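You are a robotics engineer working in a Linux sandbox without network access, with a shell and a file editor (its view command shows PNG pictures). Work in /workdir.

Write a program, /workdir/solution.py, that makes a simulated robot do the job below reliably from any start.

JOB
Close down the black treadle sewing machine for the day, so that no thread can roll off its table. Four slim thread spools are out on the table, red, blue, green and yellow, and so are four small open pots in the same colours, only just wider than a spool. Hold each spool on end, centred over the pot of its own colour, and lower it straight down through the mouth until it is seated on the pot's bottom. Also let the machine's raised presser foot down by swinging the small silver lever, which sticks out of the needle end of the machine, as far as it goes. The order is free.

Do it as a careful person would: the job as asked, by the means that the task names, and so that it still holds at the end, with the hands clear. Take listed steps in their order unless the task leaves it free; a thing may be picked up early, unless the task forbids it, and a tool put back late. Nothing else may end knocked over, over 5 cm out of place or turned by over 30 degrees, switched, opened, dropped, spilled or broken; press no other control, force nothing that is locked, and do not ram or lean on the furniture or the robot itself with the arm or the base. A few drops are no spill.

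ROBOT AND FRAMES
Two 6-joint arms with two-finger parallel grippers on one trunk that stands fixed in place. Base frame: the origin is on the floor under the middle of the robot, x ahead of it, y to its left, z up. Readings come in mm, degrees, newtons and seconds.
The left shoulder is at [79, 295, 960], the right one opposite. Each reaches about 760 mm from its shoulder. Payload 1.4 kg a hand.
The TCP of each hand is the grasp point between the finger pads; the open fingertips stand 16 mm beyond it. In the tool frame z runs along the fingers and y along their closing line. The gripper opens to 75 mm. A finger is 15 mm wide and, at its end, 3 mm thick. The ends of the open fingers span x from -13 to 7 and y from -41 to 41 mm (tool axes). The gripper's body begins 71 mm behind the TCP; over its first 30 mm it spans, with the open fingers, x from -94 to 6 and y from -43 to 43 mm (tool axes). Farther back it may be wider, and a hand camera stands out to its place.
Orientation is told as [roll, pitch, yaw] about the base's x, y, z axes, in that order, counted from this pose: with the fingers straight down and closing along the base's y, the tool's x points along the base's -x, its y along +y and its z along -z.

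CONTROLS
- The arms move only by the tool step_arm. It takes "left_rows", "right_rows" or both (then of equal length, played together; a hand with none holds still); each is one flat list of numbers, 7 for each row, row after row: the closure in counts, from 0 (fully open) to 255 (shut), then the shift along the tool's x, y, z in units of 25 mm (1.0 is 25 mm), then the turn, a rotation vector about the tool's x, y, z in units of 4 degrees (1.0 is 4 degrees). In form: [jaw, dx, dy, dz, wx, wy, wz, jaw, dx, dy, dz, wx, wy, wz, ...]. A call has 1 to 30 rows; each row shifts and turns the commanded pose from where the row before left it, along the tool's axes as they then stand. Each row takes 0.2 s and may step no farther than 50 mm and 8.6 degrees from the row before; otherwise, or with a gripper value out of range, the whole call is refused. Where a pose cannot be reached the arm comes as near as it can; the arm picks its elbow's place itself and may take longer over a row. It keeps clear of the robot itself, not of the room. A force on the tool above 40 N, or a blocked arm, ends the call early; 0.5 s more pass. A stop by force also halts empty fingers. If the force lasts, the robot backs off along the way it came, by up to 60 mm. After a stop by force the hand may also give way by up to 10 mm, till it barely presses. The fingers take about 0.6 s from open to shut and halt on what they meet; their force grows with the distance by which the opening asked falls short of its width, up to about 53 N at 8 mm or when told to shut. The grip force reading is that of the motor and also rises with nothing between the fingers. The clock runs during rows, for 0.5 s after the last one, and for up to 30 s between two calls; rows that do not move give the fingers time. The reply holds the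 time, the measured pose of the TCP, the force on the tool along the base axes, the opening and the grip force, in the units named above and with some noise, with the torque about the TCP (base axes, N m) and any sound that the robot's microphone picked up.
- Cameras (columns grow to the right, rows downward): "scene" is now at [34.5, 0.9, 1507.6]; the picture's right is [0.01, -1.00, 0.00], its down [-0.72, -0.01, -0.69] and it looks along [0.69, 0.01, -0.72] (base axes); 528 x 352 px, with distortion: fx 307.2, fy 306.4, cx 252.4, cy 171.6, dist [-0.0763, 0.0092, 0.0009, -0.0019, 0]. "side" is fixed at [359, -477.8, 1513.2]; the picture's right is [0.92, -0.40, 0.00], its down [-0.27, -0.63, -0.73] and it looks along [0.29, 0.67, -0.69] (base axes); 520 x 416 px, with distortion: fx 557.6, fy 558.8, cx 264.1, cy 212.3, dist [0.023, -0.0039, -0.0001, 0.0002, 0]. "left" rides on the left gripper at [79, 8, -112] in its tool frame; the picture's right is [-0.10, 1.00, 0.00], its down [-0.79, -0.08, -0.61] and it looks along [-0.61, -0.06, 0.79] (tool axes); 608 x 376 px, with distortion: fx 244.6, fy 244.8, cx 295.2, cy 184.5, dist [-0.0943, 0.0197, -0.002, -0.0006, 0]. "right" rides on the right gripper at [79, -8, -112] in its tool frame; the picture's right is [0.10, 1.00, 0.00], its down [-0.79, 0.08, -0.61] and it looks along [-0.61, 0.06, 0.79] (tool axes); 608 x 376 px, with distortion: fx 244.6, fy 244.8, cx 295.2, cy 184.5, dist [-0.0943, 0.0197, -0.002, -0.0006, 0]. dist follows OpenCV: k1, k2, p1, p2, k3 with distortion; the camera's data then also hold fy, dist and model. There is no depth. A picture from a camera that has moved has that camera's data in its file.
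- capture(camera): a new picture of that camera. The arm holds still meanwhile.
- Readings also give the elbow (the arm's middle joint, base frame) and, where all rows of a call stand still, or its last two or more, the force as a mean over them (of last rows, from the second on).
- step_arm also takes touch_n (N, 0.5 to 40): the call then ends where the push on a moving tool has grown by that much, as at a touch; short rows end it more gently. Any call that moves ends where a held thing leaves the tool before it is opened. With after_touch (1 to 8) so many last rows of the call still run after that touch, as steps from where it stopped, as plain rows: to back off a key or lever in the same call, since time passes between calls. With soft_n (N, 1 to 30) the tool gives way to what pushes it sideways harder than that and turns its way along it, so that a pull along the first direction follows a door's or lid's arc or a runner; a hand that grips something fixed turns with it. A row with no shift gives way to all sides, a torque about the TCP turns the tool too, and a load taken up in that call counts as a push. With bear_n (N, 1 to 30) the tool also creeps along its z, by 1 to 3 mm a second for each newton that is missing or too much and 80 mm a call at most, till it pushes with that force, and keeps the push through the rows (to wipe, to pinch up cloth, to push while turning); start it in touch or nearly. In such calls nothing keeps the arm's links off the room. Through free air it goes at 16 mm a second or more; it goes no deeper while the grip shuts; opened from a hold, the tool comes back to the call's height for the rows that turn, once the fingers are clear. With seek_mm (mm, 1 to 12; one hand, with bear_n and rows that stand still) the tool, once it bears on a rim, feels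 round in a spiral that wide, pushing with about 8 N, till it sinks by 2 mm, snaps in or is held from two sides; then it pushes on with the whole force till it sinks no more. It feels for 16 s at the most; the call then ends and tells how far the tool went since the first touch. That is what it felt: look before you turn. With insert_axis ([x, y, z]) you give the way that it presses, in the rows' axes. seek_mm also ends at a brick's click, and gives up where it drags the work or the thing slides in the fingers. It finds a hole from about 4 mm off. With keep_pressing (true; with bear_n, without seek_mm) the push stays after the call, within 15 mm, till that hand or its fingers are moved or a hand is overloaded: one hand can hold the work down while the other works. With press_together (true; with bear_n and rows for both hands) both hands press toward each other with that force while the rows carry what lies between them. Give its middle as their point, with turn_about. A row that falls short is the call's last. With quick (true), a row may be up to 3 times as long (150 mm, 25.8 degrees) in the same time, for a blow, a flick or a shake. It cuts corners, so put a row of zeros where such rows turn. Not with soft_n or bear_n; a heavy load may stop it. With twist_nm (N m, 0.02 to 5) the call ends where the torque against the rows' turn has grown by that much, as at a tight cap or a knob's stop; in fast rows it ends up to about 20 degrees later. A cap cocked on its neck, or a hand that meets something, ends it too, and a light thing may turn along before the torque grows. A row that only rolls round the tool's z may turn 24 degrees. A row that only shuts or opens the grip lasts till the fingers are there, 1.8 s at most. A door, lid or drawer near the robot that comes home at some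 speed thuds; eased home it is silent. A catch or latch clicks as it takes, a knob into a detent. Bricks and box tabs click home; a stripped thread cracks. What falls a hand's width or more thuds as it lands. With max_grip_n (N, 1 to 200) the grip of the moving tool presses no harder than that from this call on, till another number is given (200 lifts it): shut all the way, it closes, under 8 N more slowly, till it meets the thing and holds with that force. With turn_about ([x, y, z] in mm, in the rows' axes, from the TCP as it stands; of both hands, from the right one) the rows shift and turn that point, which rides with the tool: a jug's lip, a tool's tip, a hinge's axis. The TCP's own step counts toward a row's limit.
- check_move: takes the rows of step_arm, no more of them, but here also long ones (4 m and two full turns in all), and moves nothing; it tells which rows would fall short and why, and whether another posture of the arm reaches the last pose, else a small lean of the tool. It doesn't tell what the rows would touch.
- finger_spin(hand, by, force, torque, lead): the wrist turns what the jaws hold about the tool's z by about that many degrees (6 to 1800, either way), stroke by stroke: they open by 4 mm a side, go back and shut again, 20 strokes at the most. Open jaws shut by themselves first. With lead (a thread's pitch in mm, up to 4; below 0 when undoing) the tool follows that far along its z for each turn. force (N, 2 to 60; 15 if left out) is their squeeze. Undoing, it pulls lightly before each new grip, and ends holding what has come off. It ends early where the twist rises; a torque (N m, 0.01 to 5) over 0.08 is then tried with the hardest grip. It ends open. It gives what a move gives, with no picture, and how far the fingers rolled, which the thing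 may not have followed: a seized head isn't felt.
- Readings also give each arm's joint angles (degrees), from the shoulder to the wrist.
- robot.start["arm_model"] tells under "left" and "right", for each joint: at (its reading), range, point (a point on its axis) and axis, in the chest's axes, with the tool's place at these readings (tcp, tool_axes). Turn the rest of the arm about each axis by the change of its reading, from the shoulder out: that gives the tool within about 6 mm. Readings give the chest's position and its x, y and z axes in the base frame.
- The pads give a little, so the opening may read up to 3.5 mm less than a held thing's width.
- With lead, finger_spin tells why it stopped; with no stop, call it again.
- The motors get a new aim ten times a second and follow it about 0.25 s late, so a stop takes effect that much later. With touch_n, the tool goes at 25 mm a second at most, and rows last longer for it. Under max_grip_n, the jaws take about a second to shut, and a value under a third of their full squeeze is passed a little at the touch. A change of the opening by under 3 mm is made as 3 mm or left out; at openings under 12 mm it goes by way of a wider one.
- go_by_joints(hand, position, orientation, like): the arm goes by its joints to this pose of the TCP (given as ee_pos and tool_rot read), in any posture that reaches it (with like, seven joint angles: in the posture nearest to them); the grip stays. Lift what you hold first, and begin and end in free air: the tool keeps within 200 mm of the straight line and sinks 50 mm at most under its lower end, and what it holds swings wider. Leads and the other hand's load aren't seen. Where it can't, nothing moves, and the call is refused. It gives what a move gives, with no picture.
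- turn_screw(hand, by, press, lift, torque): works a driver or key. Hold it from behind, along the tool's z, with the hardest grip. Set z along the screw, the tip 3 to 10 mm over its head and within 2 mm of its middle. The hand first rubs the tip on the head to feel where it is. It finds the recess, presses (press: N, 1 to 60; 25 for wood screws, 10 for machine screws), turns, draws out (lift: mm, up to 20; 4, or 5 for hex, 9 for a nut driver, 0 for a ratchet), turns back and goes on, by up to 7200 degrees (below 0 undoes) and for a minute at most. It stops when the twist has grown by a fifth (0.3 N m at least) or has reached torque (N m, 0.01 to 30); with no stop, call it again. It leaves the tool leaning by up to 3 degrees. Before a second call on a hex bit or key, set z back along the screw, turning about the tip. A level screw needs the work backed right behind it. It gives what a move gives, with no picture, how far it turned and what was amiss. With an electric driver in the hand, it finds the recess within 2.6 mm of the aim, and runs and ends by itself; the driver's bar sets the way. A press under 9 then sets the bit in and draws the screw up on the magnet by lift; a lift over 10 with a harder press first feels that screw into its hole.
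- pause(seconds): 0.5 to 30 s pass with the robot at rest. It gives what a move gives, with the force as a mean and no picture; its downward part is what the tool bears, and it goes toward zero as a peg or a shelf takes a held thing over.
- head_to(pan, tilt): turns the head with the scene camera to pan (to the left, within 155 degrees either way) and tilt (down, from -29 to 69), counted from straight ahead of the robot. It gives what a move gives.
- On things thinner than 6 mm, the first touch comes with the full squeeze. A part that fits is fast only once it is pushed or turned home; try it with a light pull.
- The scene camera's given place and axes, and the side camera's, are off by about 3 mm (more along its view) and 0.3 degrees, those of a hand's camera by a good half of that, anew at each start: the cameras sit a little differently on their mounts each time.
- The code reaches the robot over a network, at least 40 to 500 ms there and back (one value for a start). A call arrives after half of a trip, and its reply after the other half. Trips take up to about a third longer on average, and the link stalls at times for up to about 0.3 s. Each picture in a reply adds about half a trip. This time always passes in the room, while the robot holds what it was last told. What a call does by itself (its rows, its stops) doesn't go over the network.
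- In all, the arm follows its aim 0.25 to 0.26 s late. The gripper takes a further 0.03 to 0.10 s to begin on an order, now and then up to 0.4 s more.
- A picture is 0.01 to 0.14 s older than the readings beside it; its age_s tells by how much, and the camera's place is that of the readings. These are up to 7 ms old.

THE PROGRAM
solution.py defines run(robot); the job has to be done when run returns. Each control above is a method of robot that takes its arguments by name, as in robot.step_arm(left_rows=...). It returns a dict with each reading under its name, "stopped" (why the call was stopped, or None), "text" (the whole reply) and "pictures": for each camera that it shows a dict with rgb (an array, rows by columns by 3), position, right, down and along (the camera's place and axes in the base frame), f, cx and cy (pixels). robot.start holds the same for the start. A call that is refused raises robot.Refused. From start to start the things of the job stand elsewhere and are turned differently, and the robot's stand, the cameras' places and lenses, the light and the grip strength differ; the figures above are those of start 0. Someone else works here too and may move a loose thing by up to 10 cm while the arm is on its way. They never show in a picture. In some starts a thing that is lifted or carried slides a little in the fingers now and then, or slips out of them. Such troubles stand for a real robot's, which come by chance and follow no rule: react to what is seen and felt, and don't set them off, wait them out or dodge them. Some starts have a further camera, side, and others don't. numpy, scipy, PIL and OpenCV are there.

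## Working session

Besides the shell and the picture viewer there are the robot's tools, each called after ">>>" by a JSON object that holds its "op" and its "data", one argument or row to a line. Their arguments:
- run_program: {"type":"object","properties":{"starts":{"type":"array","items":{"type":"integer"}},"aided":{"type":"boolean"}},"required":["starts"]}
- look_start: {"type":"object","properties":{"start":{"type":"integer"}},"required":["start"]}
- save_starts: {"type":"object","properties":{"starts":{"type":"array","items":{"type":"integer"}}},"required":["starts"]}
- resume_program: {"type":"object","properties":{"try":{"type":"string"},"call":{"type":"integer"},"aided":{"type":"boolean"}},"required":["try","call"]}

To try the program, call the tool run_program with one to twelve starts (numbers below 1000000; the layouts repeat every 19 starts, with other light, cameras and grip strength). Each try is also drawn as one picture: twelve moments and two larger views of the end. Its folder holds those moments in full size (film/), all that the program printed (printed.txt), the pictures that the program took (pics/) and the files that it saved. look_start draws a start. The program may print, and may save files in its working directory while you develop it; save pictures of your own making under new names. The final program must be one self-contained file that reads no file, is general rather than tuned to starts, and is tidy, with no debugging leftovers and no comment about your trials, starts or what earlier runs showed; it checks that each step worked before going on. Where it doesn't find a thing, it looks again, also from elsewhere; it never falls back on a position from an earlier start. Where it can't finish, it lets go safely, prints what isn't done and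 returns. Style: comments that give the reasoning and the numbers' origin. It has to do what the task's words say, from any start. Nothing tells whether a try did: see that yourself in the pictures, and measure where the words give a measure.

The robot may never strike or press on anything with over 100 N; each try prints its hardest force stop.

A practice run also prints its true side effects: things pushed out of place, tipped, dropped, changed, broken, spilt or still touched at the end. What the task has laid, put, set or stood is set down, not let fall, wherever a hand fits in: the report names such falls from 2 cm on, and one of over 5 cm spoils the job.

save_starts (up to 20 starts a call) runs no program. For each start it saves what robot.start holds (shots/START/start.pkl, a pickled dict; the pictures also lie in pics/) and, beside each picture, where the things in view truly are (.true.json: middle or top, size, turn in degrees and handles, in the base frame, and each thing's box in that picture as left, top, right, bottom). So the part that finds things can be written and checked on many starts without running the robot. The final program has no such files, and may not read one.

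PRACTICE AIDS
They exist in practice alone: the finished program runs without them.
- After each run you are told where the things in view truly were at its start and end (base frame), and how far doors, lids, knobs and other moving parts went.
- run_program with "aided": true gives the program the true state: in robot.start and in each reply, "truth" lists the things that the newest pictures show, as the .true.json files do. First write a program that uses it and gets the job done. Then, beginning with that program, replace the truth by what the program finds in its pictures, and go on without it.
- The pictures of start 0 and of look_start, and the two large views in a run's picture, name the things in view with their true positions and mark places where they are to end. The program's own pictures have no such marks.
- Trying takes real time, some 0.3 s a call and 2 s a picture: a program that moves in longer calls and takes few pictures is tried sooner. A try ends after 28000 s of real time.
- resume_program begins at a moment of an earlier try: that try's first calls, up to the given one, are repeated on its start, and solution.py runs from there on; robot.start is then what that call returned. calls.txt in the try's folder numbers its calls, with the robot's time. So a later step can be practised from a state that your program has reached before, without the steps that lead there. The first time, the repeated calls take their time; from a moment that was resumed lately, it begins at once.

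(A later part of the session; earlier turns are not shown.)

```bash
cd /workdir; cat src/d_world.py
```

```text
# ---------------------------------------------------------------------------- the estimate
class Thing:
    """A spool, a pot or the machine. Its pose is anchor, then six entries of the state. The
    anchor is in the base frame, or in that of the holding arm's camera, or of the pot it is in."""

    def __init__(self, kind, colour, first):
        self.kind, self.colour, self.state = kind, colour, np.arange(first, first + 6)
        self.name = "machine" if kind == "machine" else f"{colour} {kind}"
        self.lose()

    def lose(self):
        self.anchor = self.holder = self.pot = None

    @property
    def known(self):
        return self.anchor is not None and (self.pot is None or self.pot.known)


class World:
    """Kalman filter over the errors of the robot's readings and the poses of the things."""

    # Standard deviations, from comparing the joint readings with poses fitted to pictures.
    OFFSET = np.array([0.7, 0.7, 0.7, 1.5, 2.5, 3.0])     # each joint's steady error
    PLAY = np.array([0.1, 0.15, 0.15, 0.3, 0.35, 0.35])   # its backlash and flex,
    PLAY_TRAVEL = np.array([2, 8, 8, 8, 2, 2.0])          # renewed over this much travel
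    MOUNT = np.array([1, 1, 1, 0.4, 0.4, 0.4])
    HEAD = np.array([2.5, 2.5, 4, 0.3, 0.3, 0.3])
    STANDING = np.array([1, 1, 0, 0, 0, 0.0])

    def __init__(self, robot, arms):
        self.robot, self.arms = robot, arms
        self.head = np.arange(6)
        self.errors = {"left": np.arange(6, 24).reshape(3, 6),    # offset, play, mount
                       "right": np.arange(24, 42).reshape(3, 6)}
        self.spools = {c: Thing("spool", c, 42 + 6 * k) for k, c in enumerate(COLOURS)}
        self.pots = {c: Thing("pot", c, 66 + 6 * k) for k, c in enumerate(COLOURS)}
        self.machine = Thing("machine", "dark", 90)
        self.jar_sight = None  # the head's pose as read, and the jar's rim in that frame
        # Blur lets the pale table eat into every outline, by about 0.4 px as the camera may be.
        self.swelling = {"scene": 96, "left": 97, "right": 98}
        arm = np.r_[self.OFFSET, self.PLAY, self.MOUNT]
        self.x = np.r_[np.zeros(96), [-0.4] * 3]
        self.P = np.diag(np.r_[self.HEAD, arm, arm, np.zeros(54), [0.2] * 3] ** 2)
        self.last_q = {side: arm.q for side, arm in arms.items()}
        self.random = np.random.default_rng(0)
        self.tables = dict.fromkeys(("scene", *arms), TABLE_LOGS)  # as each camera saw it last
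        self.picture = None

    @property
    def things(self):
        return [t for t in (*self.spools.values(), *self.pots.values()) if t.known]

    @property
    def jar(self):
        """Foot of the jar, or None. A hand may have to pass it by 10 mm, so its place follows
        the head's errors as they become known."""
        if self.jar_sight is None:
            return None
        head = self.jar_sight[0] @ twist(self.x[self.head])
        eye, ray = head[:3, 3], head[:3, :3] @ self.jar_sight[1]
        return eye + ray * (TABLE + JAR_RIM_H - eye[2]) / ray[2] - JAR_RIM_H * UP

    # ---- poses under a state
    def camera(self, name, x=None):
        x = self.x if x is None else x
        if name == "scene":
            return self.picture.pose @ twist(x[self.head])
        arm, (offset, play, mount) = self.arms[name], x[self.errors[name]]
        return arm.fk(arm.q + offset + play) @ arm.mount @ twist(mount)

    def tool(self, arm):
        """Where the TCP truly is: the fingers are taken to sit rigidly before the camera."""
        return self.camera(arm.side) @ inverse(arm.mount)

    def joints_for(self, arm, pose):
        """The joint readings at which the TCP truly has this pose."""
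        offset, play, mount = self.x[self.errors[arm.side]]
        return arm.ik(pose @ arm.mount @ inverse(arm.mount @ twist(mount))) - offset - play

    def tool_at(self, arm, q):
        offset, play, mount = self.x[self.errors[arm.side]]
        return arm.fk(q + offset + play) @ arm.mount @ twist(mount) @ inverse(arm.mount)

    def pose(self, thing, x=None):
        x = self.x if x is None else x
        pose = thing.anchor @ twist(x[thing.state])
        if thing.pot:
            return self.pose(thing.pot, x) @ pose
        return self.camera(thing.holder, x) @ pose if thing.holder else pose

    def foot(self, thing):
        return self.pose(thing)[:3, 3]

    def on_table(self, points, margin=4):
        """Which points lie over the open table before and beside the machine."""
        x, y, _ = apply(inverse(self.pose(self.machine)), points).T
        free = (y < BED_Y[0] - margin) | ((x < BED_X[0] - margin) & (y < 20))
        if self.jar is not None:
            free &= np.linalg.norm((points - self.jar)[:, :2], axis=1) > JAR_R
        return free & (abs(x) < 420) & (y > TABLE_FRONT + margin)

    # ---- changes of the state
    def place(self, thing, pose, spread):
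        """Start a thing's estimate afresh at this pose in the base frame."""
        thing.lose()
        thing.anchor = pose
        self.x[thing.state] = 0
        self.P[thing.state, :] = self.P[:, thing.state] = 0
        self.loosen(thing, spread)

    def seat(self, spool):
        """Let a spool stand in its pot, at a height that the next looks have to confirm."""
        self.place(spool, frame(POT_FLOOR * UP), [0.8, 0.8, 4, 1.5, 1.5, 0])
        spool.pot = self.pots[spool.colour]

    def loosen(self, thing, spread):
        """Allow for a move by this much. A held spool swings about the grip."""
        ways = np.eye(6) * spread
        if thing.holder:
            ways[:3] += np.cross(GRIP_POINT, np.radians(ways[3:]), axisb=0, axisc=0)
        self.P[np.ix_(thing.state, thing.state)] += ways @ ways.T

    def attach(self, thing, side):
        """Let a thing ride with a hand, keeping what is known of its pose. Its y axis is
        turned along the closing line, so that its ways of sliding are entries of the state."""
        self.follow_arms()
        pose = self.pose(thing)
        y = pose[:3, :3].T @ self.tool(self.arms[side])[:3, 1]
        spin = twist(np.r_[0, 0, 0, 0, 0, np.degrees(np.arctan2(-y[0], y[1]))])
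        anchor = inverse(self.camera(side)) @ pose @ spin

        def in_hand(x):
            return untwist(inverse(self.camera(side, x) @ anchor) @ self.pose(thing, x) @ spin)

        change = np.eye(len(self.x))
        change[thing.state] = jacobian(in_hand, self.x, self.columns(side, [thing]))[1]
        self.P = change @ self.P @ change.T
        self.x[thing.state] = 0
        thing.anchor, thing.holder = anchor, side

    def follow_arms(self):
        for side, arm in self.arms.items():
            keep = np.exp(-abs(arm.q - self.last_q[side]) / self.PLAY_TRAVEL)
            play = self.errors[side][1]
            self.x[play] *= keep
            self.P[play, :] *= keep[:, None]
            self.P[:, play] *= keep
            self.P[play, play] += (1 - keep ** 2) * self.PLAY ** 2
            self.last_q[side] = arm.q

    def columns(self, name, things):
        """The entries of the state that bear on this camera's view of these things."""
        sides = {name, *(t.holder for t in things)} & set(self.arms)
        parts = ([self.head] * (name == "scene") + [self.errors[s].ravel() for s in sides]
                 + [t.state for t in things] + [t.pot.state for t in things if t.pot])
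        return [k for k in np.concatenate(parts) if self.P[k, k] > 0]

    # ---- looking
    def capture(self, name):
        self.name = name
        self.picture = Picture(self.robot.capture(camera=name)["pictures"][name])
        self.follow_arms()
        if self.machine.known:
            table = self.picture.table(apply(self.seen_from(self.machine), BARE_TABLE))
            self.tables[name] = self.tables[name] if table is None else table
        self.picture.balance(self.tables[name])
        self.blocked = np.zeros((self.picture.height, self.picture.width), np.uint8)
        for side, arm in self.arms.items():
            view = inverse(self.camera(name)) @ self.tool(arm)
            for part, points in hand_points(side, arm.opening).items():
                if side != name or part in ("finger", "other finger", "body"):
                    self.blocked |= self.picture.cover(apply(view, points))

    def seen_from(self, thing, x=None):
        return inverse(self.camera(self.name, x)) @ self.pose(thing, x)

    def clear_views(self, x):
        """For each thing, the pixels where neither a hand nor another thing spoils its edge."""
        poses = {t: self.seen_from(t, x) for t in self.things}
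        covers = {t: self.picture.cover(apply(p, SHAPES[t.kind])) for t, p in poses.items()}
        far = {t: np.linalg.norm(apply(p, 25 * UP)) for t, p in poses.items()}
        views = {}
        for thing in (*self.spools.values(), *self.pots.values(), self.machine):
            hidden = self.blocked * (thing.holder != self.name)
            for other, cover in covers.items():
                if other is not thing and (far[other] < far.get(thing, np.inf)
                                           or other.colour == thing.colour):
                    hidden = hidden | cover
            hidden = cv2.dilate(hidden.astype(np.uint8), np.ones((5, 5), np.uint8))
            hidden[:4], hidden[-4:], hidden[:, :4], hidden[:, -4:] = 1, 1, 1, 1
            views[thing] = 1 - hidden.astype(np.float32)
        return views

    def contours(self, thing, pose, clear):
        """The edges to look for: (map, points in the thing's frame, normals in the picture)."""
        picture, found = self.picture, []
        if thing.kind == "machine":  # the front and the left edge of the black bed
            for ends, along, out in (
                    ([[BED_X[0] + 5, BED_Y[0], 1], [230, BED_Y[0], 1]], [1, 0, 0], [0, -1, 0]),
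                    ([[BED_X[0], BED_Y[0] + 5, 1], [BED_X[0], -10, 1]], [0, 1, 0], [-1, 0, 0])):
                found.append(("dark", *picture.curve(pose, np.linspace(*ends, 40), along, out)))
        else:
            found.append((thing.colour, *picture.outline(pose, thing.kind)))
        eye = inverse(pose)[:3, 3]
        if thing.kind == "spool":  # the pale tube breaks the coloured outline
            clear = clear * (1 - cv2.dilate(picture.cover(apply(pose, SHAPES["core"])),
                                            np.ones((3, 3), np.uint8)))
        looks_in = self.name != "scene" and eye[2] - POT_H > 0.2 * np.hypot(*eye[:2])
        if thing.kind == "pot" and looks_in:
            angles = np.arctan2(eye[1], eye[0]) + np.linspace(-1, 1, 20)  # the mouth's near edge
            out = np.stack([np.cos(angles), np.sin(angles), 0 * angles], 1)
            found.append(("dark", *picture.curve(pose, MOUTH_R * out + POT_H * UP,
                                                 np.cross(UP, out), out)))
        for colour, points, normals in found:
            if len(points):
                pixels = picture.project(apply(pose, points))
                shown = picture.sample(clear, pixels[None])[0] > 0.5
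                if shown.sum() >= 5:
                    yield colour, points[shown], normals[shown], pixels[shown]

    def fit(self, things, x, reaches):
        """Iterated update by the things' edges, beginning at x. Returns the new state, its
        covariance, and for each thing in view the counts of edge points (fitting, sought)."""
        picture, views = self.picture, self.clear_views(x)
        for reach in reaches:
            H, gradient, counts = np.zeros(self.P.shape), np.zeros(len(x)), {}
            for thing in things:
                pose = self.seen_from(thing, x)
                parts = [(points, normals, *picture.edges(colour, pixels, normals, reach))
                         for colour, points, normals, pixels
                         in self.contours(thing, pose, views[thing])]
                if not parts:
                    continue
                points, normals, offsets, telling = (np.concatenate(p) for p in zip(*parts))
                offsets -= x[self.swelling[self.name]]
                counts[thing] = (int((abs(offsets) < 1.5).sum()), int(telling.sum()))
                if np.isfinite(offsets).sum() < max(5, 0.25 * telling.sum()):
                    continue
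                weights = np.nan_to_num(1 / (1 + (offsets / (0.35 * reach)) ** 2)) / 0.8 ** 2
                by_pose = jacobian(lambda v: (picture.project(apply(pose @ twist(v), points))
                                              * normals).sum(axis=1), np.zeros(6), range(6))[1]
                J = by_pose @ jacobian(lambda y: untwist(inverse(pose) @ self.seen_from(thing, y)),
                                       x, self.columns(self.name, [thing]))[1]
                J[:, self.swelling[self.name]] = 1
                # Errors that a whole outline shares: a shift and a swelling by gloss and blur,
                # a little of its size, and a width, a taper and a length that depend on its
                # facets. In its own hand's camera a spool shows the same errors every time.
                round_thing, along = thing.kind != "machine", points[:, 2] / 25 - 1
                width = 0.015 * (by_pose[:, :2] * points[:, :2]).sum(axis=1) * round_thing
                shape = np.column_stack([np.full(len(points), 0.3), width, width * along,
                                         0.3 * by_pose[:, 2] * along * round_thing])
                shape *= 4 if thing.holder == self.name else 1
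                shared = np.column_stack([0.25 * normals, shape,
                                          0.003 * by_pose[:, :3] @ inverse(pose)[:3, 3]])
                weighted = shared * weights[:, None]
                W = np.diag(weights) - weighted @ np.linalg.solve(
                    shared.T @ weighted + np.eye(shared.shape[1]), weighted.T)
                H += J.T @ W @ J
                gradient += J.T @ W @ np.nan_to_num(offsets)
            P = np.linalg.solve(np.eye(len(x)) + self.P @ H, self.P)
            x = self.x + P @ (H @ (x - self.x) + gradient)
        return x, (P + P.T) / 2, counts

    def aim(self, things):
        """The state whose hand camera lays the things best over their colours: a random search
        within the camera's uncertainty, for where that is too wide for the search for edges."""
        camera = self.camera(self.name)
        _, J = jacobian(lambda x: untwist(inverse(camera) @ self.camera(self.name, x)),
                        self.x, self.columns(self.name, []))
        spread = J @ self.P @ J.T
        root, best = np.linalg.cholesky(spread), np.zeros(6)
        if np.trace(spread[3:, 3:]) < 1.5 ** 2:
            return self.x
        whole = np.ones((self.picture.height, self.picture.width), np.float32)
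        for width, count in ((1.3, 3000), (0.4, 600), (0.15, 400)):
            guesses = best + width * self.random.standard_normal((count, 6))
            guesses[0] = best
            moves = np.array([inverse(twist(root @ g)) for g in guesses])
            total = -0.02 * (guesses ** 2).sum(axis=1)
            for thing in things:
                poses = moves @ self.seen_from(thing)
                total += self.picture.match(thing.kind, thing.colour, poses[:, :3, 3],
                                            poses[:, :3, 2], whole)[0]
            best = guesses[total.argmax()]
        return self.x + self.P @ J.T @ np.linalg.solve(spread, root @ best)

    def best_of(self, thing, poses, clear, x=None):
        """Scores of guesses at a thing's pose in the base frame."""
        poses = inverse(self.camera(self.name, x)) @ poses
        score, shown = self.picture.match(thing.kind, thing.colour, poses[:, :3, 3],
                                          poses[:, :3, 2], clear)
        return score * (shown > 0.3)

    @staticmethod
    def grid(centre, half, step):
        """Upright poses on a square grid round a point."""
        ticks = np.arange(-half, half + step / 2, step)
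        poses = np.tile(frame(centre), (len(ticks) ** 2, 1, 1))
        poses[:, :2, 3] += list(itertools.product(ticks, ticks))
        return poses

    def refit(self, thing, x, pose, spread):
        """Fit one thing alone, as if moved by this spread, from this pose and with the camera as
        x has it. Changes nothing; returns its counts of edge points and its part of the state."""
        kept = self.x, self.P
        self.x, self.P, start = x, np.zeros(self.P.shape), x.copy()
        self.loosen(thing, spread)
        start[thing.state] = untwist(twist(x[thing.state]) @ inverse(self.pose(thing, x)) @ pose)
        fitted, _, counts = self.fit([thing], start, (8, 5, 3, 2))
        self.x, self.P = kept
        return *counts.get(thing, (0, 0)), fitted[thing.state]

    def recheck(self, thing, x, clear, good, sought):
        """Do a thing's edges fit plainly better somewhere else? Then let it have moved there."""
        pose, gone = self.pose(thing, x), good < 0.45 * sought
        if thing.holder:  # it may slide along itself, or swing about the grip near its top
            grip, spread = frame(GRIP_POINT), [2.5, 0.5, 5, 1, 7, 0]
            guesses = np.array([pose @ grip @ twist([ahead, 0, up, 0, swing, 0]) @ inverse(grip)
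                                for ahead in (-6, -3, 0, 3, 6) for up in range(-16, 9, 2)
                                for swing in range(-24, 25, 4)])
        else:
            guesses, spread = self.grid(pose[:3, 3], 120 if gone else 21, 3), 50 * self.STANDING
            guesses = guesses[self.on_table(guesses[:, :3, 3]) | (not gone)]
        scores = self.best_of(thing, np.r_[[pose], guesses], clear, x)[1:]
        starts = [pose] + [guesses[k] for k in np.argsort(scores)[-1:] if scores[k] > 0.5]
        # An outline must not fit better merely by hiding behind something.
        share, state = max(((fits / max(shown, 0.8 * sought, 25), state) for fits, shown, state
                            in (self.refit(thing, x, start, spread) for start in starts)),
                           key=lambda fit: fit[0])
        if share < max(0.65, good / sought + 0.15):
            return False
        self.loosen(thing, spread)
        x[thing.state] = state
        return True

    def look(self, name):
        """Take a picture and correct the estimate. Returns the things that were seen and those
        that were in clear view but not there."""
        self.capture(name)
        for thing in self.things:  # a held spool may creep; the rest only sway on their facets
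            self.loosen(thing, [0.1, 0.05, 0.3, 0.1, 0.4, 0] if thing.holder
                        else 0.05 * self.STANDING)
        standing = [t for t in self.things if not t.holder]
        x = self.x if name == "scene" else self.aim(standing)
        things = self.things + [self.machine] * self.machine.known
        x, P, counts = self.fit(things, x, (9, 6, 4, 2.5, 2))
        views = self.clear_views(x)
        moved = [t for t, (good, sought) in counts.items()
                 if t is not self.machine and not t.pot and t.holder in (None, name)
                 and sought >= 18 and good < 0.78 * sought
                 and self.recheck(t, x, views[t], good, sought)]
        if moved:
            x, P, counts = self.fit(things, x, (7, 5, 3.5, 2.5, 2))
        seen = {t for t, (good, sought) in counts.items() if good >= max(8, 0.45 * sought)}
        missing = {t for t, (good, sought) in counts.items()
                   if sought >= 25 and good < 0.3 * sought}
        if missing:  # stray edges near a thing that is not there must not bend the estimate
            x, P, _ = self.fit([t for t in things if t not in missing], x, (4, 2.5, 2))
        self.x, self.P = x, P
        return seen, missing
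```

```bash
cd /workdir; cat src/z_dev.py; cat src/c_picture.py
```

```text
# ======== dev only
import pickle, traceback, time as _time
np.set_printoptions(precision=1, suppress=True, linewidth=250)
_LOG = []; _WALL = {}; _T0 = _time.time()
_TR = None
def note(*a):
    global _TR
    if _TR is None: _TR = open(globals().get('TRACE', 'trace.txt'), 'w')
    print(*a, file=_TR, flush=True)
def _strip(r):
    r = dict(r)
    if r.get('pictures'): r['pictures'] = {k: {**v, 'rgb': cv2.imencode('.png', np.asarray(v['rgb'], np.uint8))[1]} for k, v in r['pictures'].items()}
    return r
class Spy:
    def __init__(self, robot):
        self.robot, self.start, self.Refused, self.n, self.truth = robot, robot.start, robot.Refused, 0, []
        _LOG.append(('start', {}, _strip(robot.start)))
    def __getattr__(self, name):
        def call(**kw):
            self.n += 1; w0 = _time.time()
            try: r = getattr(self.robot, name)(**kw)
            except self.Refused as e:
                _LOG.append((name, kw, str(e))); note(self.n, name, 'REFUSED', e); raise
            _LOG.append((name, kw, _strip(r))); _WALL.setdefault(name, []).append(_time.time() - w0)
            if r.get('truth'): self.truth = r['truth']
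            if name != 'capture':
                lv = [t['now'] for t in self.truth if 'lever' in t['name'] and t['now'] < 49.5]
                side = kw.get('hand') or ('left' if 'left_rows' in kw else 'right')
                extra = {k: v for k, v in kw.items() if 'rows' not in k and k not in ('hand', 'position', 'orientation', 'like')}
                snd = [l for l in r.get('text', '').split('\n') if 'sound' in l.lower() or 'heard' in l.lower()]
                note(self.n, name[:4], side[0].upper(), len(kw.get(side + '_rows', [])) // 7, extra or '', 't%.0f' % r['time'], r[side + '_ee_pos'], 'F', r.get(side + '_mean force') or r[side + '_wrist_force'], 'w', r[side + '_grip_width'], r[side + '_finger_force'], (r['stopped'] or '')[:90], *snd, *(['lever', lv[0], 'est', JOB.lever] if lv else []))
            return r
        return call
def short(t): return 'M' if t.kind == 'machine' else t.colour[0] + t.kind[0]
def overlay(w):
    p = w.picture; S = 2
    im = cv2.resize(np.asarray(p.data['rgb'], np.uint8), None, fx=S, fy=S, interpolation=cv2.INTER_CUBIC)
    views = w.clear_views(w.x)
    for t in w.things + [w.machine] * (w.machine.anchor is not None):
        for colour, pts, nr, px in w.contours(t, w.seen_from(t), views[t]):
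            off = p.edges(colour, px, nr, 2)[0]
            for q, o in zip(px, off): cv2.circle(im, tuple(((q + .5) * S - .5).round().astype(int).tolist()), 1, (255, 255, 255) if abs(o) < 1.5 else (255, 0, 255), -1)
    for arm in w.arms.values():
        if arm.side != w.name:
            for q in p.project(apply(inverse(w.camera(w.name)) @ w.tool(arm), hull(arm))): cv2.circle(im, tuple(((q + .5) * S - .5).round().astype(int).tolist()), 1, (0, 255, 255), -1)
    return im
_fit, _recheck = World.fit, World.recheck
def _dfit(self, things, x, reaches):
    r = _fit(self, things, x, reaches)
    if len(reaches) == 5: self.counts = r[2]
    return r
def _drecheck(self, thing, *a):
    r = _recheck(self, thing, *a)
    if r: self.moved.append(thing)
    return r
World.fit, World.recheck = _dfit, _drecheck
_look = World.look
def _dlook(self, name):
    t0 = _time.process_time(); before = self.camera(name) if name != 'scene' else None
    self.moved = []
    seen, missing = _look(self, name)
    o = [self.robot.n, 'LOOK', name, ' '.join('%s%s%d/%d' % (short(t), '' if t in seen else '!' if t in missing else '?', *c) for t, c in self.counts.items())]
    if self.moved: o += ['MOVED', [short(t) for t in self.moved]]
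    if before is not None: o += ['dcam', untwist(inverse(before) @ self.camera(name)).round(1)]
    for c in COLOURS:
        s, p = self.spools[c], self.pots[c]
        if s.holder and p.anchor is not None:
            f = lambda x: self.pose(s, x)[:3, 3] - self.pose(p, x)[:3, 3]
            B = self.arms[s.holder].heading(); d = B @ f(self.x) - POT_H * UP
            o += ['| rel', d, 'tilt', np.degrees(B[:2] @ self.pose(s)[:3, 2]), 'inhand', apply(inverse(self.tool(self.arms[s.holder])) @ self.pose(s), SPOOL_H * UP)]
    note(*o, '%.1fs' % (_time.process_time() - t0))
    if globals().get('OVER'): OVER(self)
    return seen, missing
World.look = _dlook
def _wrap(name):
    f = getattr(Job, name)
    def g(self, *a, **k):
        note('==', name, *[getattr(x, 'name', None) or getattr(x, 'side', None) or (round(x, 1) if isinstance(x, float) else x) for x in a if not isinstance(x, np.ndarray) and not callable(x)])
        try: return f(self, *a, **k)
        except Trouble as e: note('TROUBLE in', name, e); raise
        finally:
            if name in ('survey', 'put'): note('   est', *['%s%s' % (short(t), self.world.foot(t)) for t in self.world.things], 'M', self.world.machine.anchor is not None and self.world.foot(self.world.machine), 'jar', self.world.jar)
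    setattr(Job, name, g)
for _n in ('survey', 'search', 'take', 'put', 'enter', 'clear_hands', 'lower_foot', 'grip_lever', 'swing_lever', 'set_down', 'stand_up', 'confirm_seated'):
    if hasattr(Job, _n): _wrap(_n)
def run(robot):
    global JOB
    JOB = Job(Spy(robot))
    try: (globals().get('EXPERIMENT') or Job.run)(JOB)
    except Exception as e: note(traceback.format_exc()); print('EXC', repr(e))
    finally:
        note('WALL', round(_time.time() - _T0), 'cpu', round(_time.process_time()), {k: (len(v), round(sum(v))) for k, v in _WALL.items()})
        if not globals().get('REPLAY'): pickle.dump(_LOG, open('log.pkl', 'wb'))
_follow = Arm.follow
def _dfollow(self, path, **k):
    q0, c0 = self.q.copy(), self.command.copy()
    r = _follow(self, path, **k)
    if globals().get('JOINTS'):
        f = lambda v: ' '.join('%6.2f' % x for x in v)
        note('      want', f(path[-1] - q0), '| got', f(self.q - q0), '| cmd-q', f(self.command - self.q), '| miss', (self.fk(self.q) - self.fk(path[-1]))[:3, 3])
    return r
Arm.follow = _dfollow


# ---------------------------------------------------------------------------- pictures
def picture_pose(data):
    u, _, vt = np.linalg.svd(np.array([data["right"], data["down"], data["along"]], float).T)
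    return frame(data["position"], u @ vt)


def ring_points(rings):
    angles = np.linspace(0, 2 * np.pi, 24, endpoint=False)
    return np.array([[r * np.cos(a), r * np.sin(a), h] for r, h in rings for a in angles])


def probes(radius, heights, arcs):
    """Points on the edge of a round thing's colour as a camera sees it. A row holds the point
    (to the side, to the back, along the axis) and the edge's normal (to the side, upward)."""
    sides = [[s * radius, 0, h, s, 0] for s in (-1, 1) for h in heights]
    ends = [[r * np.cos(a), back * r * np.sin(a), h, up * back * np.cos(a), up * np.sin(a)]
            for r, h, back, up in arcs for a in np.radians([50, 77, 103, 130])]
    return np.array(sides + ends)


SHAPES = {kind: ring_points(rings) for kind, rings in RINGS.items()}
# At its top a spool's colour ends before the pale tube, a pot's behind the mouth.
PROBES = {"spool": probes(12.2, (9, 17, 25, 33, 41), ((11, 5, -1, -1), (6.5, 53.5, -1, 1))),
          "pot": probes(16.2, (8, 15, 22, 29, 36), ((15.5, 2, -1, -1), (16.4, 38, 1, 1)))}


class Picture:
    """One picture with its lens, and maps of how well each pixel has each colour."""

    def __init__(self, data):
        self.data, self.pose = data, picture_pose(data)
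        rgb = np.asarray(data["rgb"], np.float32)
        self.height, self.width = rgb.shape[:2]
        self.rgb = cv2.GaussianBlur(rgb, (0, 0), 0.7)
        self.logs = np.log(self.rgb + 8)
        self.maps = {}

    def table(self, points):
        """Logs of the lit table's colour, from points on it; None if too few of them show."""
        logs = self.sample(self.logs, self.project(points)[None])[0]
        logs = logs[logs.min(axis=1) > 3.5]
        if len(logs) < 40:
            return None
        return np.median(logs[logs.sum(axis=1) >= np.median(logs.sum(axis=1))], axis=0)

    def balance(self, table):
        """The limits lie between the cream table, its shade, the greys and the things' faces."""
        # Only part of the table's hue is the camera's cast; the rest is its own gloss.
        logs = self.logs - np.float32(0.6 * (table - TABLE_LOGS))
        # Log ratios of red and of blue to green hardly change with light and shade.
        a, b = logs[..., 0] - logs[..., 1], logs[..., 2] - logs[..., 1]
        dark = np.float32(table.mean()) - self.logs.mean(axis=2)
        # Where a glossy wall mirrors the table, blue fades to grey and green to olive. Such
        # pixels count in part if they are darker than the table but not as black as the bed.
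        faded = 0.7 * ramp(dark, 0.2, 0.45) * ramp(-dark, -1.5, -1.2)
        self.maps = {
            "red": ramp(a, 0.22, 0.4) * ramp(a + b, 0.02, 0.2),
            "blue": np.maximum(ramp(b - a / 2, 0, 0.12) * ramp(b, -0.02, 0.06),
                               faded * ramp(b - a / 2, -0.2, -0.11) * ramp(a, -0.1, -0.04)),
            "green": np.maximum(ramp(-a, 0.03, 0.14) * ramp(-b, -0.1, 0),
                                faded * ramp(-a - b, 0.15, 0.24) * ramp(-a, -0.1, -0.03)),
            "yellow": ramp(-b, 0.3, 0.46) * ramp(-a, -0.42, -0.3) * ramp(a, -0.1, 0),
            "dark": dark,
        }

    def project(self, points):
        """Pixels of points in the camera's frame; those far outside the view go to (-99, -99)."""
        z = np.maximum(points[..., 2], 1.0)
        x, y = points[..., 0] / z, points[..., 1] / z
        r2 = x * x + y * y
        k1, k2, p1, p2, k3 = self.data.get("dist", np.zeros(5))
        gain = 1 + r2 * (k1 + r2 * (k2 + r2 * k3))
        u = self.data["f"] * (x * gain + 2 * p1 * x * y + p2 * (r2 + 2 * x * x)) + self.data["cx"]
        v = (self.data.get("fy", self.data["f"])
             * (y * gain + p1 * (r2 + 2 * y * y) + 2 * p2 * x * y) + self.data["cy"])
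        return np.where(((r2 < 9) & (z > 1))[..., None], np.stack([u, v], -1), -99.0)

    @staticmethod
    def sample(image, pixels, smooth=cv2.INTER_LINEAR):
        """Values at an array (rows, columns, 2) of pixels; zero outside the picture."""
        return cv2.remap(image, pixels.astype(np.float32), None, smooth)

    def cover(self, points):
        """Mask of the convex hull of points in the camera's frame."""
        mask = np.zeros((self.height, self.width), np.uint8)
        pixels = self.project(points)
        pixels = pixels[pixels[:, 0] != -99]
        if len(pixels) > 2:
            cv2.fillConvexPoly(mask, cv2.convexHull(pixels.round().astype(np.int32)), 1)
        return mask

    def outline(self, pose, kind):
        """Points along the silhouette of a round thing, in its frame, and their normals."""
        points = SHAPES[kind]
        pixels = self.project(apply(pose, points))
        if (pixels[:, 0] == -99).any():
            return np.zeros((0, 3)), np.zeros((0, 2))
        hull = cv2.convexHull(pixels.astype(np.float32), returnPoints=False)[:, 0]
        sides = pixels[np.roll(hull, -1)] - pixels[hull]
        ends = np.r_[0, np.cumsum(np.linalg.norm(sides, axis=1) + 1e-9)]
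        along = np.linspace(0, ends[-1], min(120, int(ends[-1] / 1.5) + 1), endpoint=False)
        k = np.searchsorted(ends, along, "right") - 1
        part = ((along - ends[k]) / (ends[k + 1] - ends[k]))[:, None]
        return (points[hull[k]] * (1 - part) + points[np.roll(hull, -1)[k]] * part,
                unit(sides[k, ::-1] * [1, -1]))

    def curve(self, pose, points, tangents, outward):
        """Normals in the picture of a fixed edge, given by points in the thing's frame."""
        pixels = self.project(apply(pose, points))
        normals = unit(self.project(apply(pose, points + tangents)) - pixels)[:, ::-1] * [1, -1]
        away = self.project(apply(pose, points + outward)) - pixels
        return points, normals * np.sign((normals * away).sum(axis=1))[:, None]

    def edges(self, colour, pixels, normals, reach):
        """Offset along each normal of the sharp edge where the colour ends (nan for none), and
        whether that tells anything: before a ground of the same colour no edge is to be had."""
        t = np.arange(-reach - 6, reach + 6.01, 0.5)
        lines = pixels[:, None] + t[None, :, None] * normals[:, None]
        rgb = self.sample(self.rgb, lines, cv2.INTER_CUBIC)
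        member = self.sample(self.maps[colour], lines)
        k = np.arange(12, len(t) - 12)
        # A glossy side pales towards its rim, so the colour is sought up to 6 px inside.
        drop = np.clip(np.max([member[:, k - j] for j in (3, 6, 9, 12)], axis=0)
                       - np.mean([member[:, k + j] for j in (3, 4, 5, 6)], axis=0), 0, 1)
        slope = np.zeros(member.shape)
        slope[:, 1:-1] = np.linalg.norm(rgb[:, 2:] - rgb[:, :-2], axis=2)
        peak = (slope[:, k] >= slope[:, k - 1]) & (slope[:, k] > slope[:, k + 1])
        sharp = np.clip(slope[:, k] - (slope[:, k - 4] + slope[:, k + 4]) / 2, 0, None)
        score = (drop * np.sqrt(sharp) * peak * (slope[:, k] > 4) * (drop > 0.35)
                 * np.exp(-(t[k] / reach) ** 2))
        row, best = np.arange(len(pixels)), k[score.argmax(axis=1)]
        a, b, c = (slope[row, best + j] for j in (-1, 0, 1))
        offset = t[best] + 0.25 * (a - c) / np.minimum(a - 2 * b + c, -1e-6)
        found, ground = score.max(axis=1) > 0, member[:, t > reach + 3].mean(axis=1)
        return np.where(found, offset, np.nan), found | (ground < 0.5)

    def match(self, kind, colour, feet, axes, clear):
        """For many guesses of a thing's foot and axis in the camera's frame: by how much more
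        the colour lies just inside the silhouette than just outside (1 at best), and the share
        of the silhouette that is in clear view."""
        table = PROBES[kind]
        view = feet + axes * table[:, 2].mean()
        pixel = np.linalg.norm(view, axis=1)[:, None, None] / self.data["f"]
        side = unit(np.cross(axes, view))
        up = unit(np.cross(view, side))
        back = np.cross(side, axes) * np.sign((np.cross(side, axes) * up).sum(axis=1))[:, None]
        points = feet[:, None] + table[:, :3] @ np.stack([side, back, axes], 1)
        normals = table[:, 3:] @ np.stack([side, up], 1)
        # Blur against the pale table eats into the colour, so the inner margin is the wider.
        inside = self.project(points - normals * np.maximum(2.4, 2.4 * pixel))
        outside = self.project(points + normals * np.maximum(2.0, 1.7 * pixel))
        shown = self.sample(clear, inside) * self.sample(clear, outside)
        gain = self.sample(self.maps[colour], inside) - self.sample(self.maps[colour], outside)
        return (gain * shown).sum(axis=1) / (shown.sum(axis=1) + 2), shown.mean(axis=1)

    def lens(self, arm, axes):
        """Where this hand's camera truly sits in the tool frame. It is up to 5 mm from its given
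        place, which the outline of the open fingers tells to within a millimetre."""
        lines = [(FINGER_OUTLINE, 1), (FINGER_OUTLINE, -1), (RACK_EDGE, arm.sign)]
        pieces = np.array([(np.linspace(a, b, 12)[1:-1] + [0, arm.opening / 2, 0]) * [1, sign, 1]
                           for line, sign in lines for a, b in zip(line, line[1:])])
        best = given = LENS[arm.side]
        along = np.gradient(self.project((pieces - given) @ axes), axis=1).reshape(-1, 2)
        for step, margin in ((1.5, 2.5), (0.5, 1.3), (0.15, 1)):
            guesses = best + step * np.array(list(itertools.product(range(-5, 6), repeat=3)))
            pixels = self.project((pieces.reshape(-1, 3) - guesses[:, None]) @ axes)
            one, other = (self.sample(self.logs, pixels + unit(along)[:, ::-1] * [way, -way])
                          for way in (margin, -margin))
            contrast = np.tanh(np.linalg.norm(one - other, axis=2) / 1.5).mean(axis=1)
            best = guesses[(contrast - 4e-4 * ((guesses - given) ** 2).sum(axis=1)).argmax()]
        return best

    def overhead(self, camera, image, xs, ys, z):
        """The image laid out on the level plane at height z, with x along its rows."""
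        x, y = np.meshgrid(xs, ys)
        points = np.stack([x, y, np.full(x.shape, z)], -1)
        return self.sample(image, self.project(apply(inverse(camera), points)))
```

```bash
cd /workdir; d=$(ls -d runs/026_start225655*); echo $d; ls $d; ls $d/pics | wc -l; ls $d/pics | head -8; head -c 2500 $d/calls.txt; echo; cat replay.py
```

```text
runs/026_start225655
calls.txt
film
film.png
pics
printed.txt
solution.py
248
000_left.json
000_left.png
000_right.json
000_right.png
000_scene.json
000_scene.png
000_side.json
000_side.png
1 1.4 s step_arm
2 2.9 s step_arm
3 4.4 s go_by_joints
4 5.7 s go_by_joints
5 7.2 s head_to
6 7.5 s capture
7 8.6 s capture
8 10.3 s capture
9 13.4 s go_by_joints
10 20.3 s step_arm
11 21.3 s step_arm
12 21.7 s capture
13 23.7 s step_arm
14 24.6 s go_by_joints
15 31.5 s step_arm
16 33.8 s step_arm
17 34.1 s capture
18 35.8 s go_by_joints
19 38.8 s step_arm
20 39.1 s capture
21 39.8 s capture
22 43.2 s step_arm
23 43.4 s capture
24 46.8 s step_arm
25 47.0 s capture
26 47.5 s capture
27 51.5 s step_arm
28 55.9 s step_arm
29 56.2 s capture
30 56.8 s capture
31 58.1 s go_by_joints
32 62.8 s step_arm
33 63.1 s capture
34 63.8 s capture
35 68.2 s step_arm
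36 68.5 s capture
37 69.2 s capture
38 72.5 s step_arm
39 72.8 s capture
40 73.4 s capture
41 76.7 s step_arm
42 80.0 s step_arm
43 82.3 s step_arm
44 82.6 s capture
45 83.2 s capture
46 88.0 s step_arm
47 88.3 s capture
48 89.0 s capture
49 92.7 s step_arm
50 93.0 s capture
51 93.6 s capture
52 95.4 s step_arm
53 98.8 s step_arm
54 99.1 s capture
55 99.6 s capture
56 102.2 s go_by_joints
57 106.4 s step_arm
58 106.7 s capture
59 108.6 s step_arm
60 109.6 s go_by_joints
61 116.5 s step_arm
62 117.5 s step_arm
63 117.8 s capture
64 119.2 s go_by_joints
65 123.1 s step_arm
66 123.4 s capture
67 124.0 s capture
68 127.2 s step_arm
69 127.5 s capture
70 130.8 s step_arm
71 131.1 s capture
72 131.6 s capture
73 134.0 s step_arm
74 134.3 s capture
75 134.8 s capture
76 137.2 s step_arm
77 137.5 s capture
78 138.1 s capture
79 143.7 s step_arm
80 148.1 s step_arm
81 148.4 s capture
82 149.0 s capture
83 150.3 s go_by_joints
84 156.7 s step_arm
85 156.9 s capture
86 157.5 s capture
87 162.1 s step_arm
88 162.4 s capture
89 162.9 s capture
90 166.5 s step_arm
91 170.3 s step_arm
92 172.9 s step_arm
93 173.2 s capture
94 173.8 s capture
95 177.8 s step_arm
96 178.1 s capture
97 178.7 s capture
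98 182.8 s step_arm
99 183.2 s capture
100 183.8 s capture
101 185.6 s step_arm
102 188.8 s step_arm
103 189.1 s capture
104 189.7 s capture
105 191.8 s go_by_joints
106 198.8 s step_arm
107 204.0 s step_arm
108 204.3 s capture
109 206.0 s step_arm
110 207.0 s go_by_joints
111 211.9 s step_arm
112 212.2 s capture
113 213.8 s go_by_joints
114 217.3 s step_arm
115 217.6 s capture
116 218.2 s capture
117 221.7 s step_arm
118 222.0 s capture
119 225.5 s step_arm
120 225.7 s capture
121 226.3 s capture
122 228.8 s step_arm
123 229.0 s capture
124 229.6 s capture
125 233.4 s step_arm
126 238.0 s step_arm
127 238.3 s capture
128 238.9 s c
"""replay.py RUN [n1,n2..] : feed the logged replies to the present code; overlays of these call numbers to v/o_N.png"""
import sys,glob,pickle,cv2,numpy as np
from PIL import Image
def unstrip(r):
    r=dict(r)
    if r.get('pictures'): r['pictures']={k:{**v,'rgb':cv2.imdecode(v['rgb'],1)} for k,v in r['pictures'].items()}
    return r
class Fake:
    class Refused(Exception): pass
    def __init__(self,run): self.log=pickle.load(open(sorted(glob.glob(f'runs/{run}*/log.pkl'))[0],'rb')); self.start=unstrip(self.log[0][2]); self.k=0
    def __getattr__(self,name):
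        def call(**kw):
            self.k+=1
            if self.k>=len(self.log): raise SystemExit
            n,k,r=self.log[self.k]
            if n!=name or k.get('camera')!=kw.get('camera'): print('diverged at',self.k,n,name); raise SystemExit
            if isinstance(r,str): raise self.Refused(r)
            return unstrip(r)
        return call
def load(extra=''):
    G={'TRACE':'replay.txt','REPLAY':True}
    text=''.join(open(f).read() for f in sorted(glob.glob('src/[a-z]_*.py')))+extra; open('ALL.py','w').write(text)
    exec(compile(text,'ALL.py','exec'),G); return G
if __name__=='__main__':
    G=load(open(sys.argv[3]).read() if len(sys.argv)>3 else ''); want=[int(x) for x in sys.argv[2].split(',')] if len(sys.argv)>2 else []
    def over(w):
        if w.robot.n in want: Image.fromarray(G['overlay'](w)).save(f'v/o_{w.robot.n}.png')
        if want and w.robot.n>=max(want): raise SystemExit
    G['OVER']=over
    G['run'](Fake(sys.argv[1]))
```

```bash
cd /workdir; cat src/b_arm.py
```

```text
# ---------------------------------------------------------------------------- the arms
class Arm:
    """Kinematics of one arm, and moves by joint angles as they are read."""

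    # Link sizes from robot.start["arm_model"].
    SHOULDER, UPPER, FORE, FORE_RISE, WRIST, HAND, HAND_OFFSET = 20, 264, 245, 60, 74, 166.4, 44
    STIFFNESS = np.array([80, 80, 80, 10, 10, 10.0])  # N m a radian, from torque against lag
    JOINTS = [0, 1, 3, 4, 5, 6]  # the readings hold a seventh joint that is not there

    def __init__(self, robot, side):
        self.robot, self.side = robot, side
        self.sign = 1 if side == "left" else -1
        self.base = np.round(robot.start["chest position"]) + [60, 300 * self.sign, 0]
        self.limits = np.array(robot.start["arm_model"][side]["range"])[self.JOINTS]
        # Friction: a joint comes to rest this far short of its command (moving down, moving
        # up). Measured in small steps, and kept up to date from every free move.
        self.lead = np.array([[-0.26, -1.03, -0.42, -0.38, -0.38, -0.3],
                              [0.26, 0.7, 0.3, 0.42, 0.38, 0.3]])
        self.jaw, self.partner, self.sounds = 0, None, ""
        self.read(robot.start)
        self.command = self.q.copy()
        picture = Picture(robot.start["pictures"][side])
        axes = (inverse(self.fk(self.q)) @ picture.pose)[:3, :3]
        self.mount = frame(picture.lens(self, axes), axes)

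    def fk(self, q):
        q = np.radians(q)
        out = np.array([np.cos(q[0]), -self.sign * np.sin(q[0]), 0])
        left = np.array([-out[1], out[0], 0])

        def dipped(angle):
            return np.cos(angle) * out - np.sin(angle) * UP

        dip = q[1] + q[2] - np.pi / 2
        along, across = dipped(dip + q[3]), dipped(dip + q[3] - np.pi / 2)
        wrist = (self.base + self.SHOULDER * out + self.UPPER * dipped(q[1] - np.pi / 2)
                 + self.FORE * dipped(dip) + self.FORE_RISE * dipped(dip - np.pi / 2)
                 + self.WRIST * along)
        z = np.sin(q[4]) * along - self.sign * np.cos(q[4]) * left
        level = np.sin(q[4]) * left + self.sign * np.cos(q[4]) * along
        y = np.cos(q[5]) * level - self.sign * np.sin(q[5]) * across
        x = -np.cos(q[5]) * across - self.sign * np.sin(q[5]) * level
        return frame(wrist + self.HAND * z + self.HAND_OFFSET * x, np.array([x, y, z]).T)

    def ik(self, pose):
        """Joint angles with the elbow up; beyond its reach the arm is laid straight."""
        x, y, z = pose[:3, :3].T
        wrist = pose[:3, 3] - self.HAND * z - self.HAND_OFFSET * x - self.base
        azimuth = np.arctan2(wrist[1], wrist[0])
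        out = np.array([np.cos(azimuth), np.sin(azimuth), 0])
        left = np.array([-out[1], out[0], 0])
        along = unit(z - (z @ left) * left)
        across = (along @ out) * UP - along[2] * out
        level = left * (z @ along) - along * (z @ left)
        reach = wrist - self.WRIST * along - self.SHOULDER * out
        span, fore = np.linalg.norm(reach), np.hypot(self.FORE, self.FORE_RISE)
        bend = np.arccos(np.clip((span ** 2 - self.UPPER ** 2 - fore ** 2)
                                 / (2 * self.UPPER * fore), -1, 1))
        shoulder = (np.arctan2(reach @ out, reach[2])
                    - np.arctan2(fore * np.sin(bend), self.UPPER + fore * np.cos(bend)))
        elbow = bend + np.arctan2(self.FORE_RISE, self.FORE)
        return np.degrees([
            -self.sign * azimuth, shoulder, elbow,
            np.arctan2(-along[2], along @ out) - shoulder - elbow + np.pi / 2,
            np.pi / 2 + self.sign * np.arcsin(z @ left),
            self.sign * np.arctan2(-y @ across, y @ level)])

    def heading(self):
        """Directions as rows: outward in the plane of the shoulder and elbow, to the left, up."""
        return turn([0, 0, -self.sign * self.q[0]]).T

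    def slack(self, q):
        """Degrees left to the nearest joint stop, or to an elbow too straight to hold still."""
        return min((q - self.limits[:, 0]).min(), (self.limits[:, 1] - q).min(), (q[2] - 28) / 2)

    def straining(self, q, force):
        """The command under which the TCP, if held at q, pushes with this force."""
        metres = np.degrees(jacobian(lambda v: self.fk(v)[:3, 3] / 1000, q, range(6))[1])
        return q + np.degrees(force @ metres / self.STIFFNESS)

    def read(self, reply):
        roll, pitch, yaw = reply[self.side + "_tool_rot"]
        axes = turn([0, 0, yaw]) @ turn([0, pitch, 0]) @ turn([roll, 0, 0]) @ FINGERS_DOWN
        # Angles and pose are each rounded to a tenth; together they give the joints more finely.
        pose = frame(reply[self.side + "_ee_pos"], axes)
        q = np.array(reply[self.side + "_joint angles"])[self.JOINTS]
        miss, J = jacobian(lambda v: untwist(inverse(pose) @ self.fk(v)) * np.repeat([0.4, 0.8], 3),
                           q, range(6))
        self.q = q - np.linalg.solve(J.T @ J + np.eye(6), J.T @ miss)
        self.opening = reply[self.side + "_grip_width"]

    def hear(self, reply):
        self.read(reply)
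        self.partner.read(reply)
        self.sounds += str(reply.get("heard", ""))
        return reply

    def send(self, aims, **options):
        """Play these joint commands, one a row. Returns why the call was stopped, or None."""
        commands = []
        for start, end in zip([self.command, *aims], aims):  # a row may step 50 mm, 8.6 degrees
            step = untwist(inverse(self.fk(start)) @ self.fk(end))
            parts = 1 + int(max(np.linalg.norm(step[:3]) / 42, np.linalg.norm(step[3:]) / 7))
            commands += list(np.linspace(start, end, parts + 1)[1:])
        for first in range(0, len(commands), 30):
            rows, last = [], self.fk(self.command)
            for q in commands[first:first + 30]:
                pose = self.fk(q)
                step = untwist(inverse(last) @ pose) / [25, 25, 25, 4, 4, 4]
                rows += [self.jaw] + step.tolist()
                last = pose
            reply = self.hear(self.robot.step_arm(**{self.side + "_rows": rows}, **options))
            if reply["stopped"]:
                self.command = self.q.copy()
                return reply["stopped"]
            self.command = q
        return None

    def follow(self, path, free=True, **options):
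        """Go through these joint angles. Each command runs ahead by its joint's friction; that
        lead is put on gently, lest the joint jump, and taken off at the end, lest it creep."""
        path = np.array([self.q] * 2 + list(path) + [path[-1]])
        ways = np.sign(np.diff(path, axis=0, prepend=[self.q]).round(6))
        for k in range(len(ways) - 2, -1, -1):  # before a joint moves, and after it has stopped
            ways[k] = np.where(ways[k], ways[k], ways[k + 1])
        for k in range(1, len(ways)):
            ways[k] = np.where(ways[k], ways[k], ways[k - 1])
        rest, band = self.lead.mean(axis=0), (self.lead[1] - self.lead[0]) / 2
        commands, share, start = [], np.zeros(6), self.q
        for q, way in zip(path, ways):
            share += np.clip(way - share, -0.5, 0.5)
            commands.append(q + rest + share * band)
        stopped = self.send(commands + [path[-1] + rest], **options)
        if free and not stopped:
            for j in np.flatnonzero(way * (path[-1] - start) > 0.1):
                side = int(way[j] > 0)
                self.lead[side, j] += 0.25 * np.clip(path[-1, j] - self.q[j], -0.4, 0.4)
        return stopped

    def nudged(self, point, way):
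        """Joint angles that shift a point of the tool (outward, to the left, up). Each joint that
        moves at all comes to rest a little off, so shoulder and elbow alone work in their plane,
        and the wrist's roll, with its short lever, alone across it."""
        J = jacobian(lambda q: self.heading() @ apply(self.fk(q), point), self.q, (1, 2, 5))[1]
        return self.q + np.linalg.pinv(J) @ way

    def go(self, pose):
        """Go to a pose as it is read. This also makes the command known exactly."""
        r = pose[:3, :3] @ FINGERS_DOWN
        angles = [np.arctan2(r[2, 1], r[2, 2]), -np.arcsin(r[2, 0]), np.arctan2(r[1, 0], r[0, 0])]
        self.hear(self.robot.go_by_joints(
            hand=self.side, position=pose[:3, 3].tolist(), orientation=np.degrees(angles).tolist(),
            like=np.insert(self.ik(pose), 2, 0).tolist()))
        self.command = self.ik(pose)

    def grip(self, opening, force=None):
        """Set the opening in mm; with a force, shut on what is there (about a second)."""
        self.jaw = int(round(255 * (1 - min(opening, 75) / 75)))
        options = {"max_grip_n": force} if force else {}
        return self.send([self.command] * (7 if force else 3), **options)
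```

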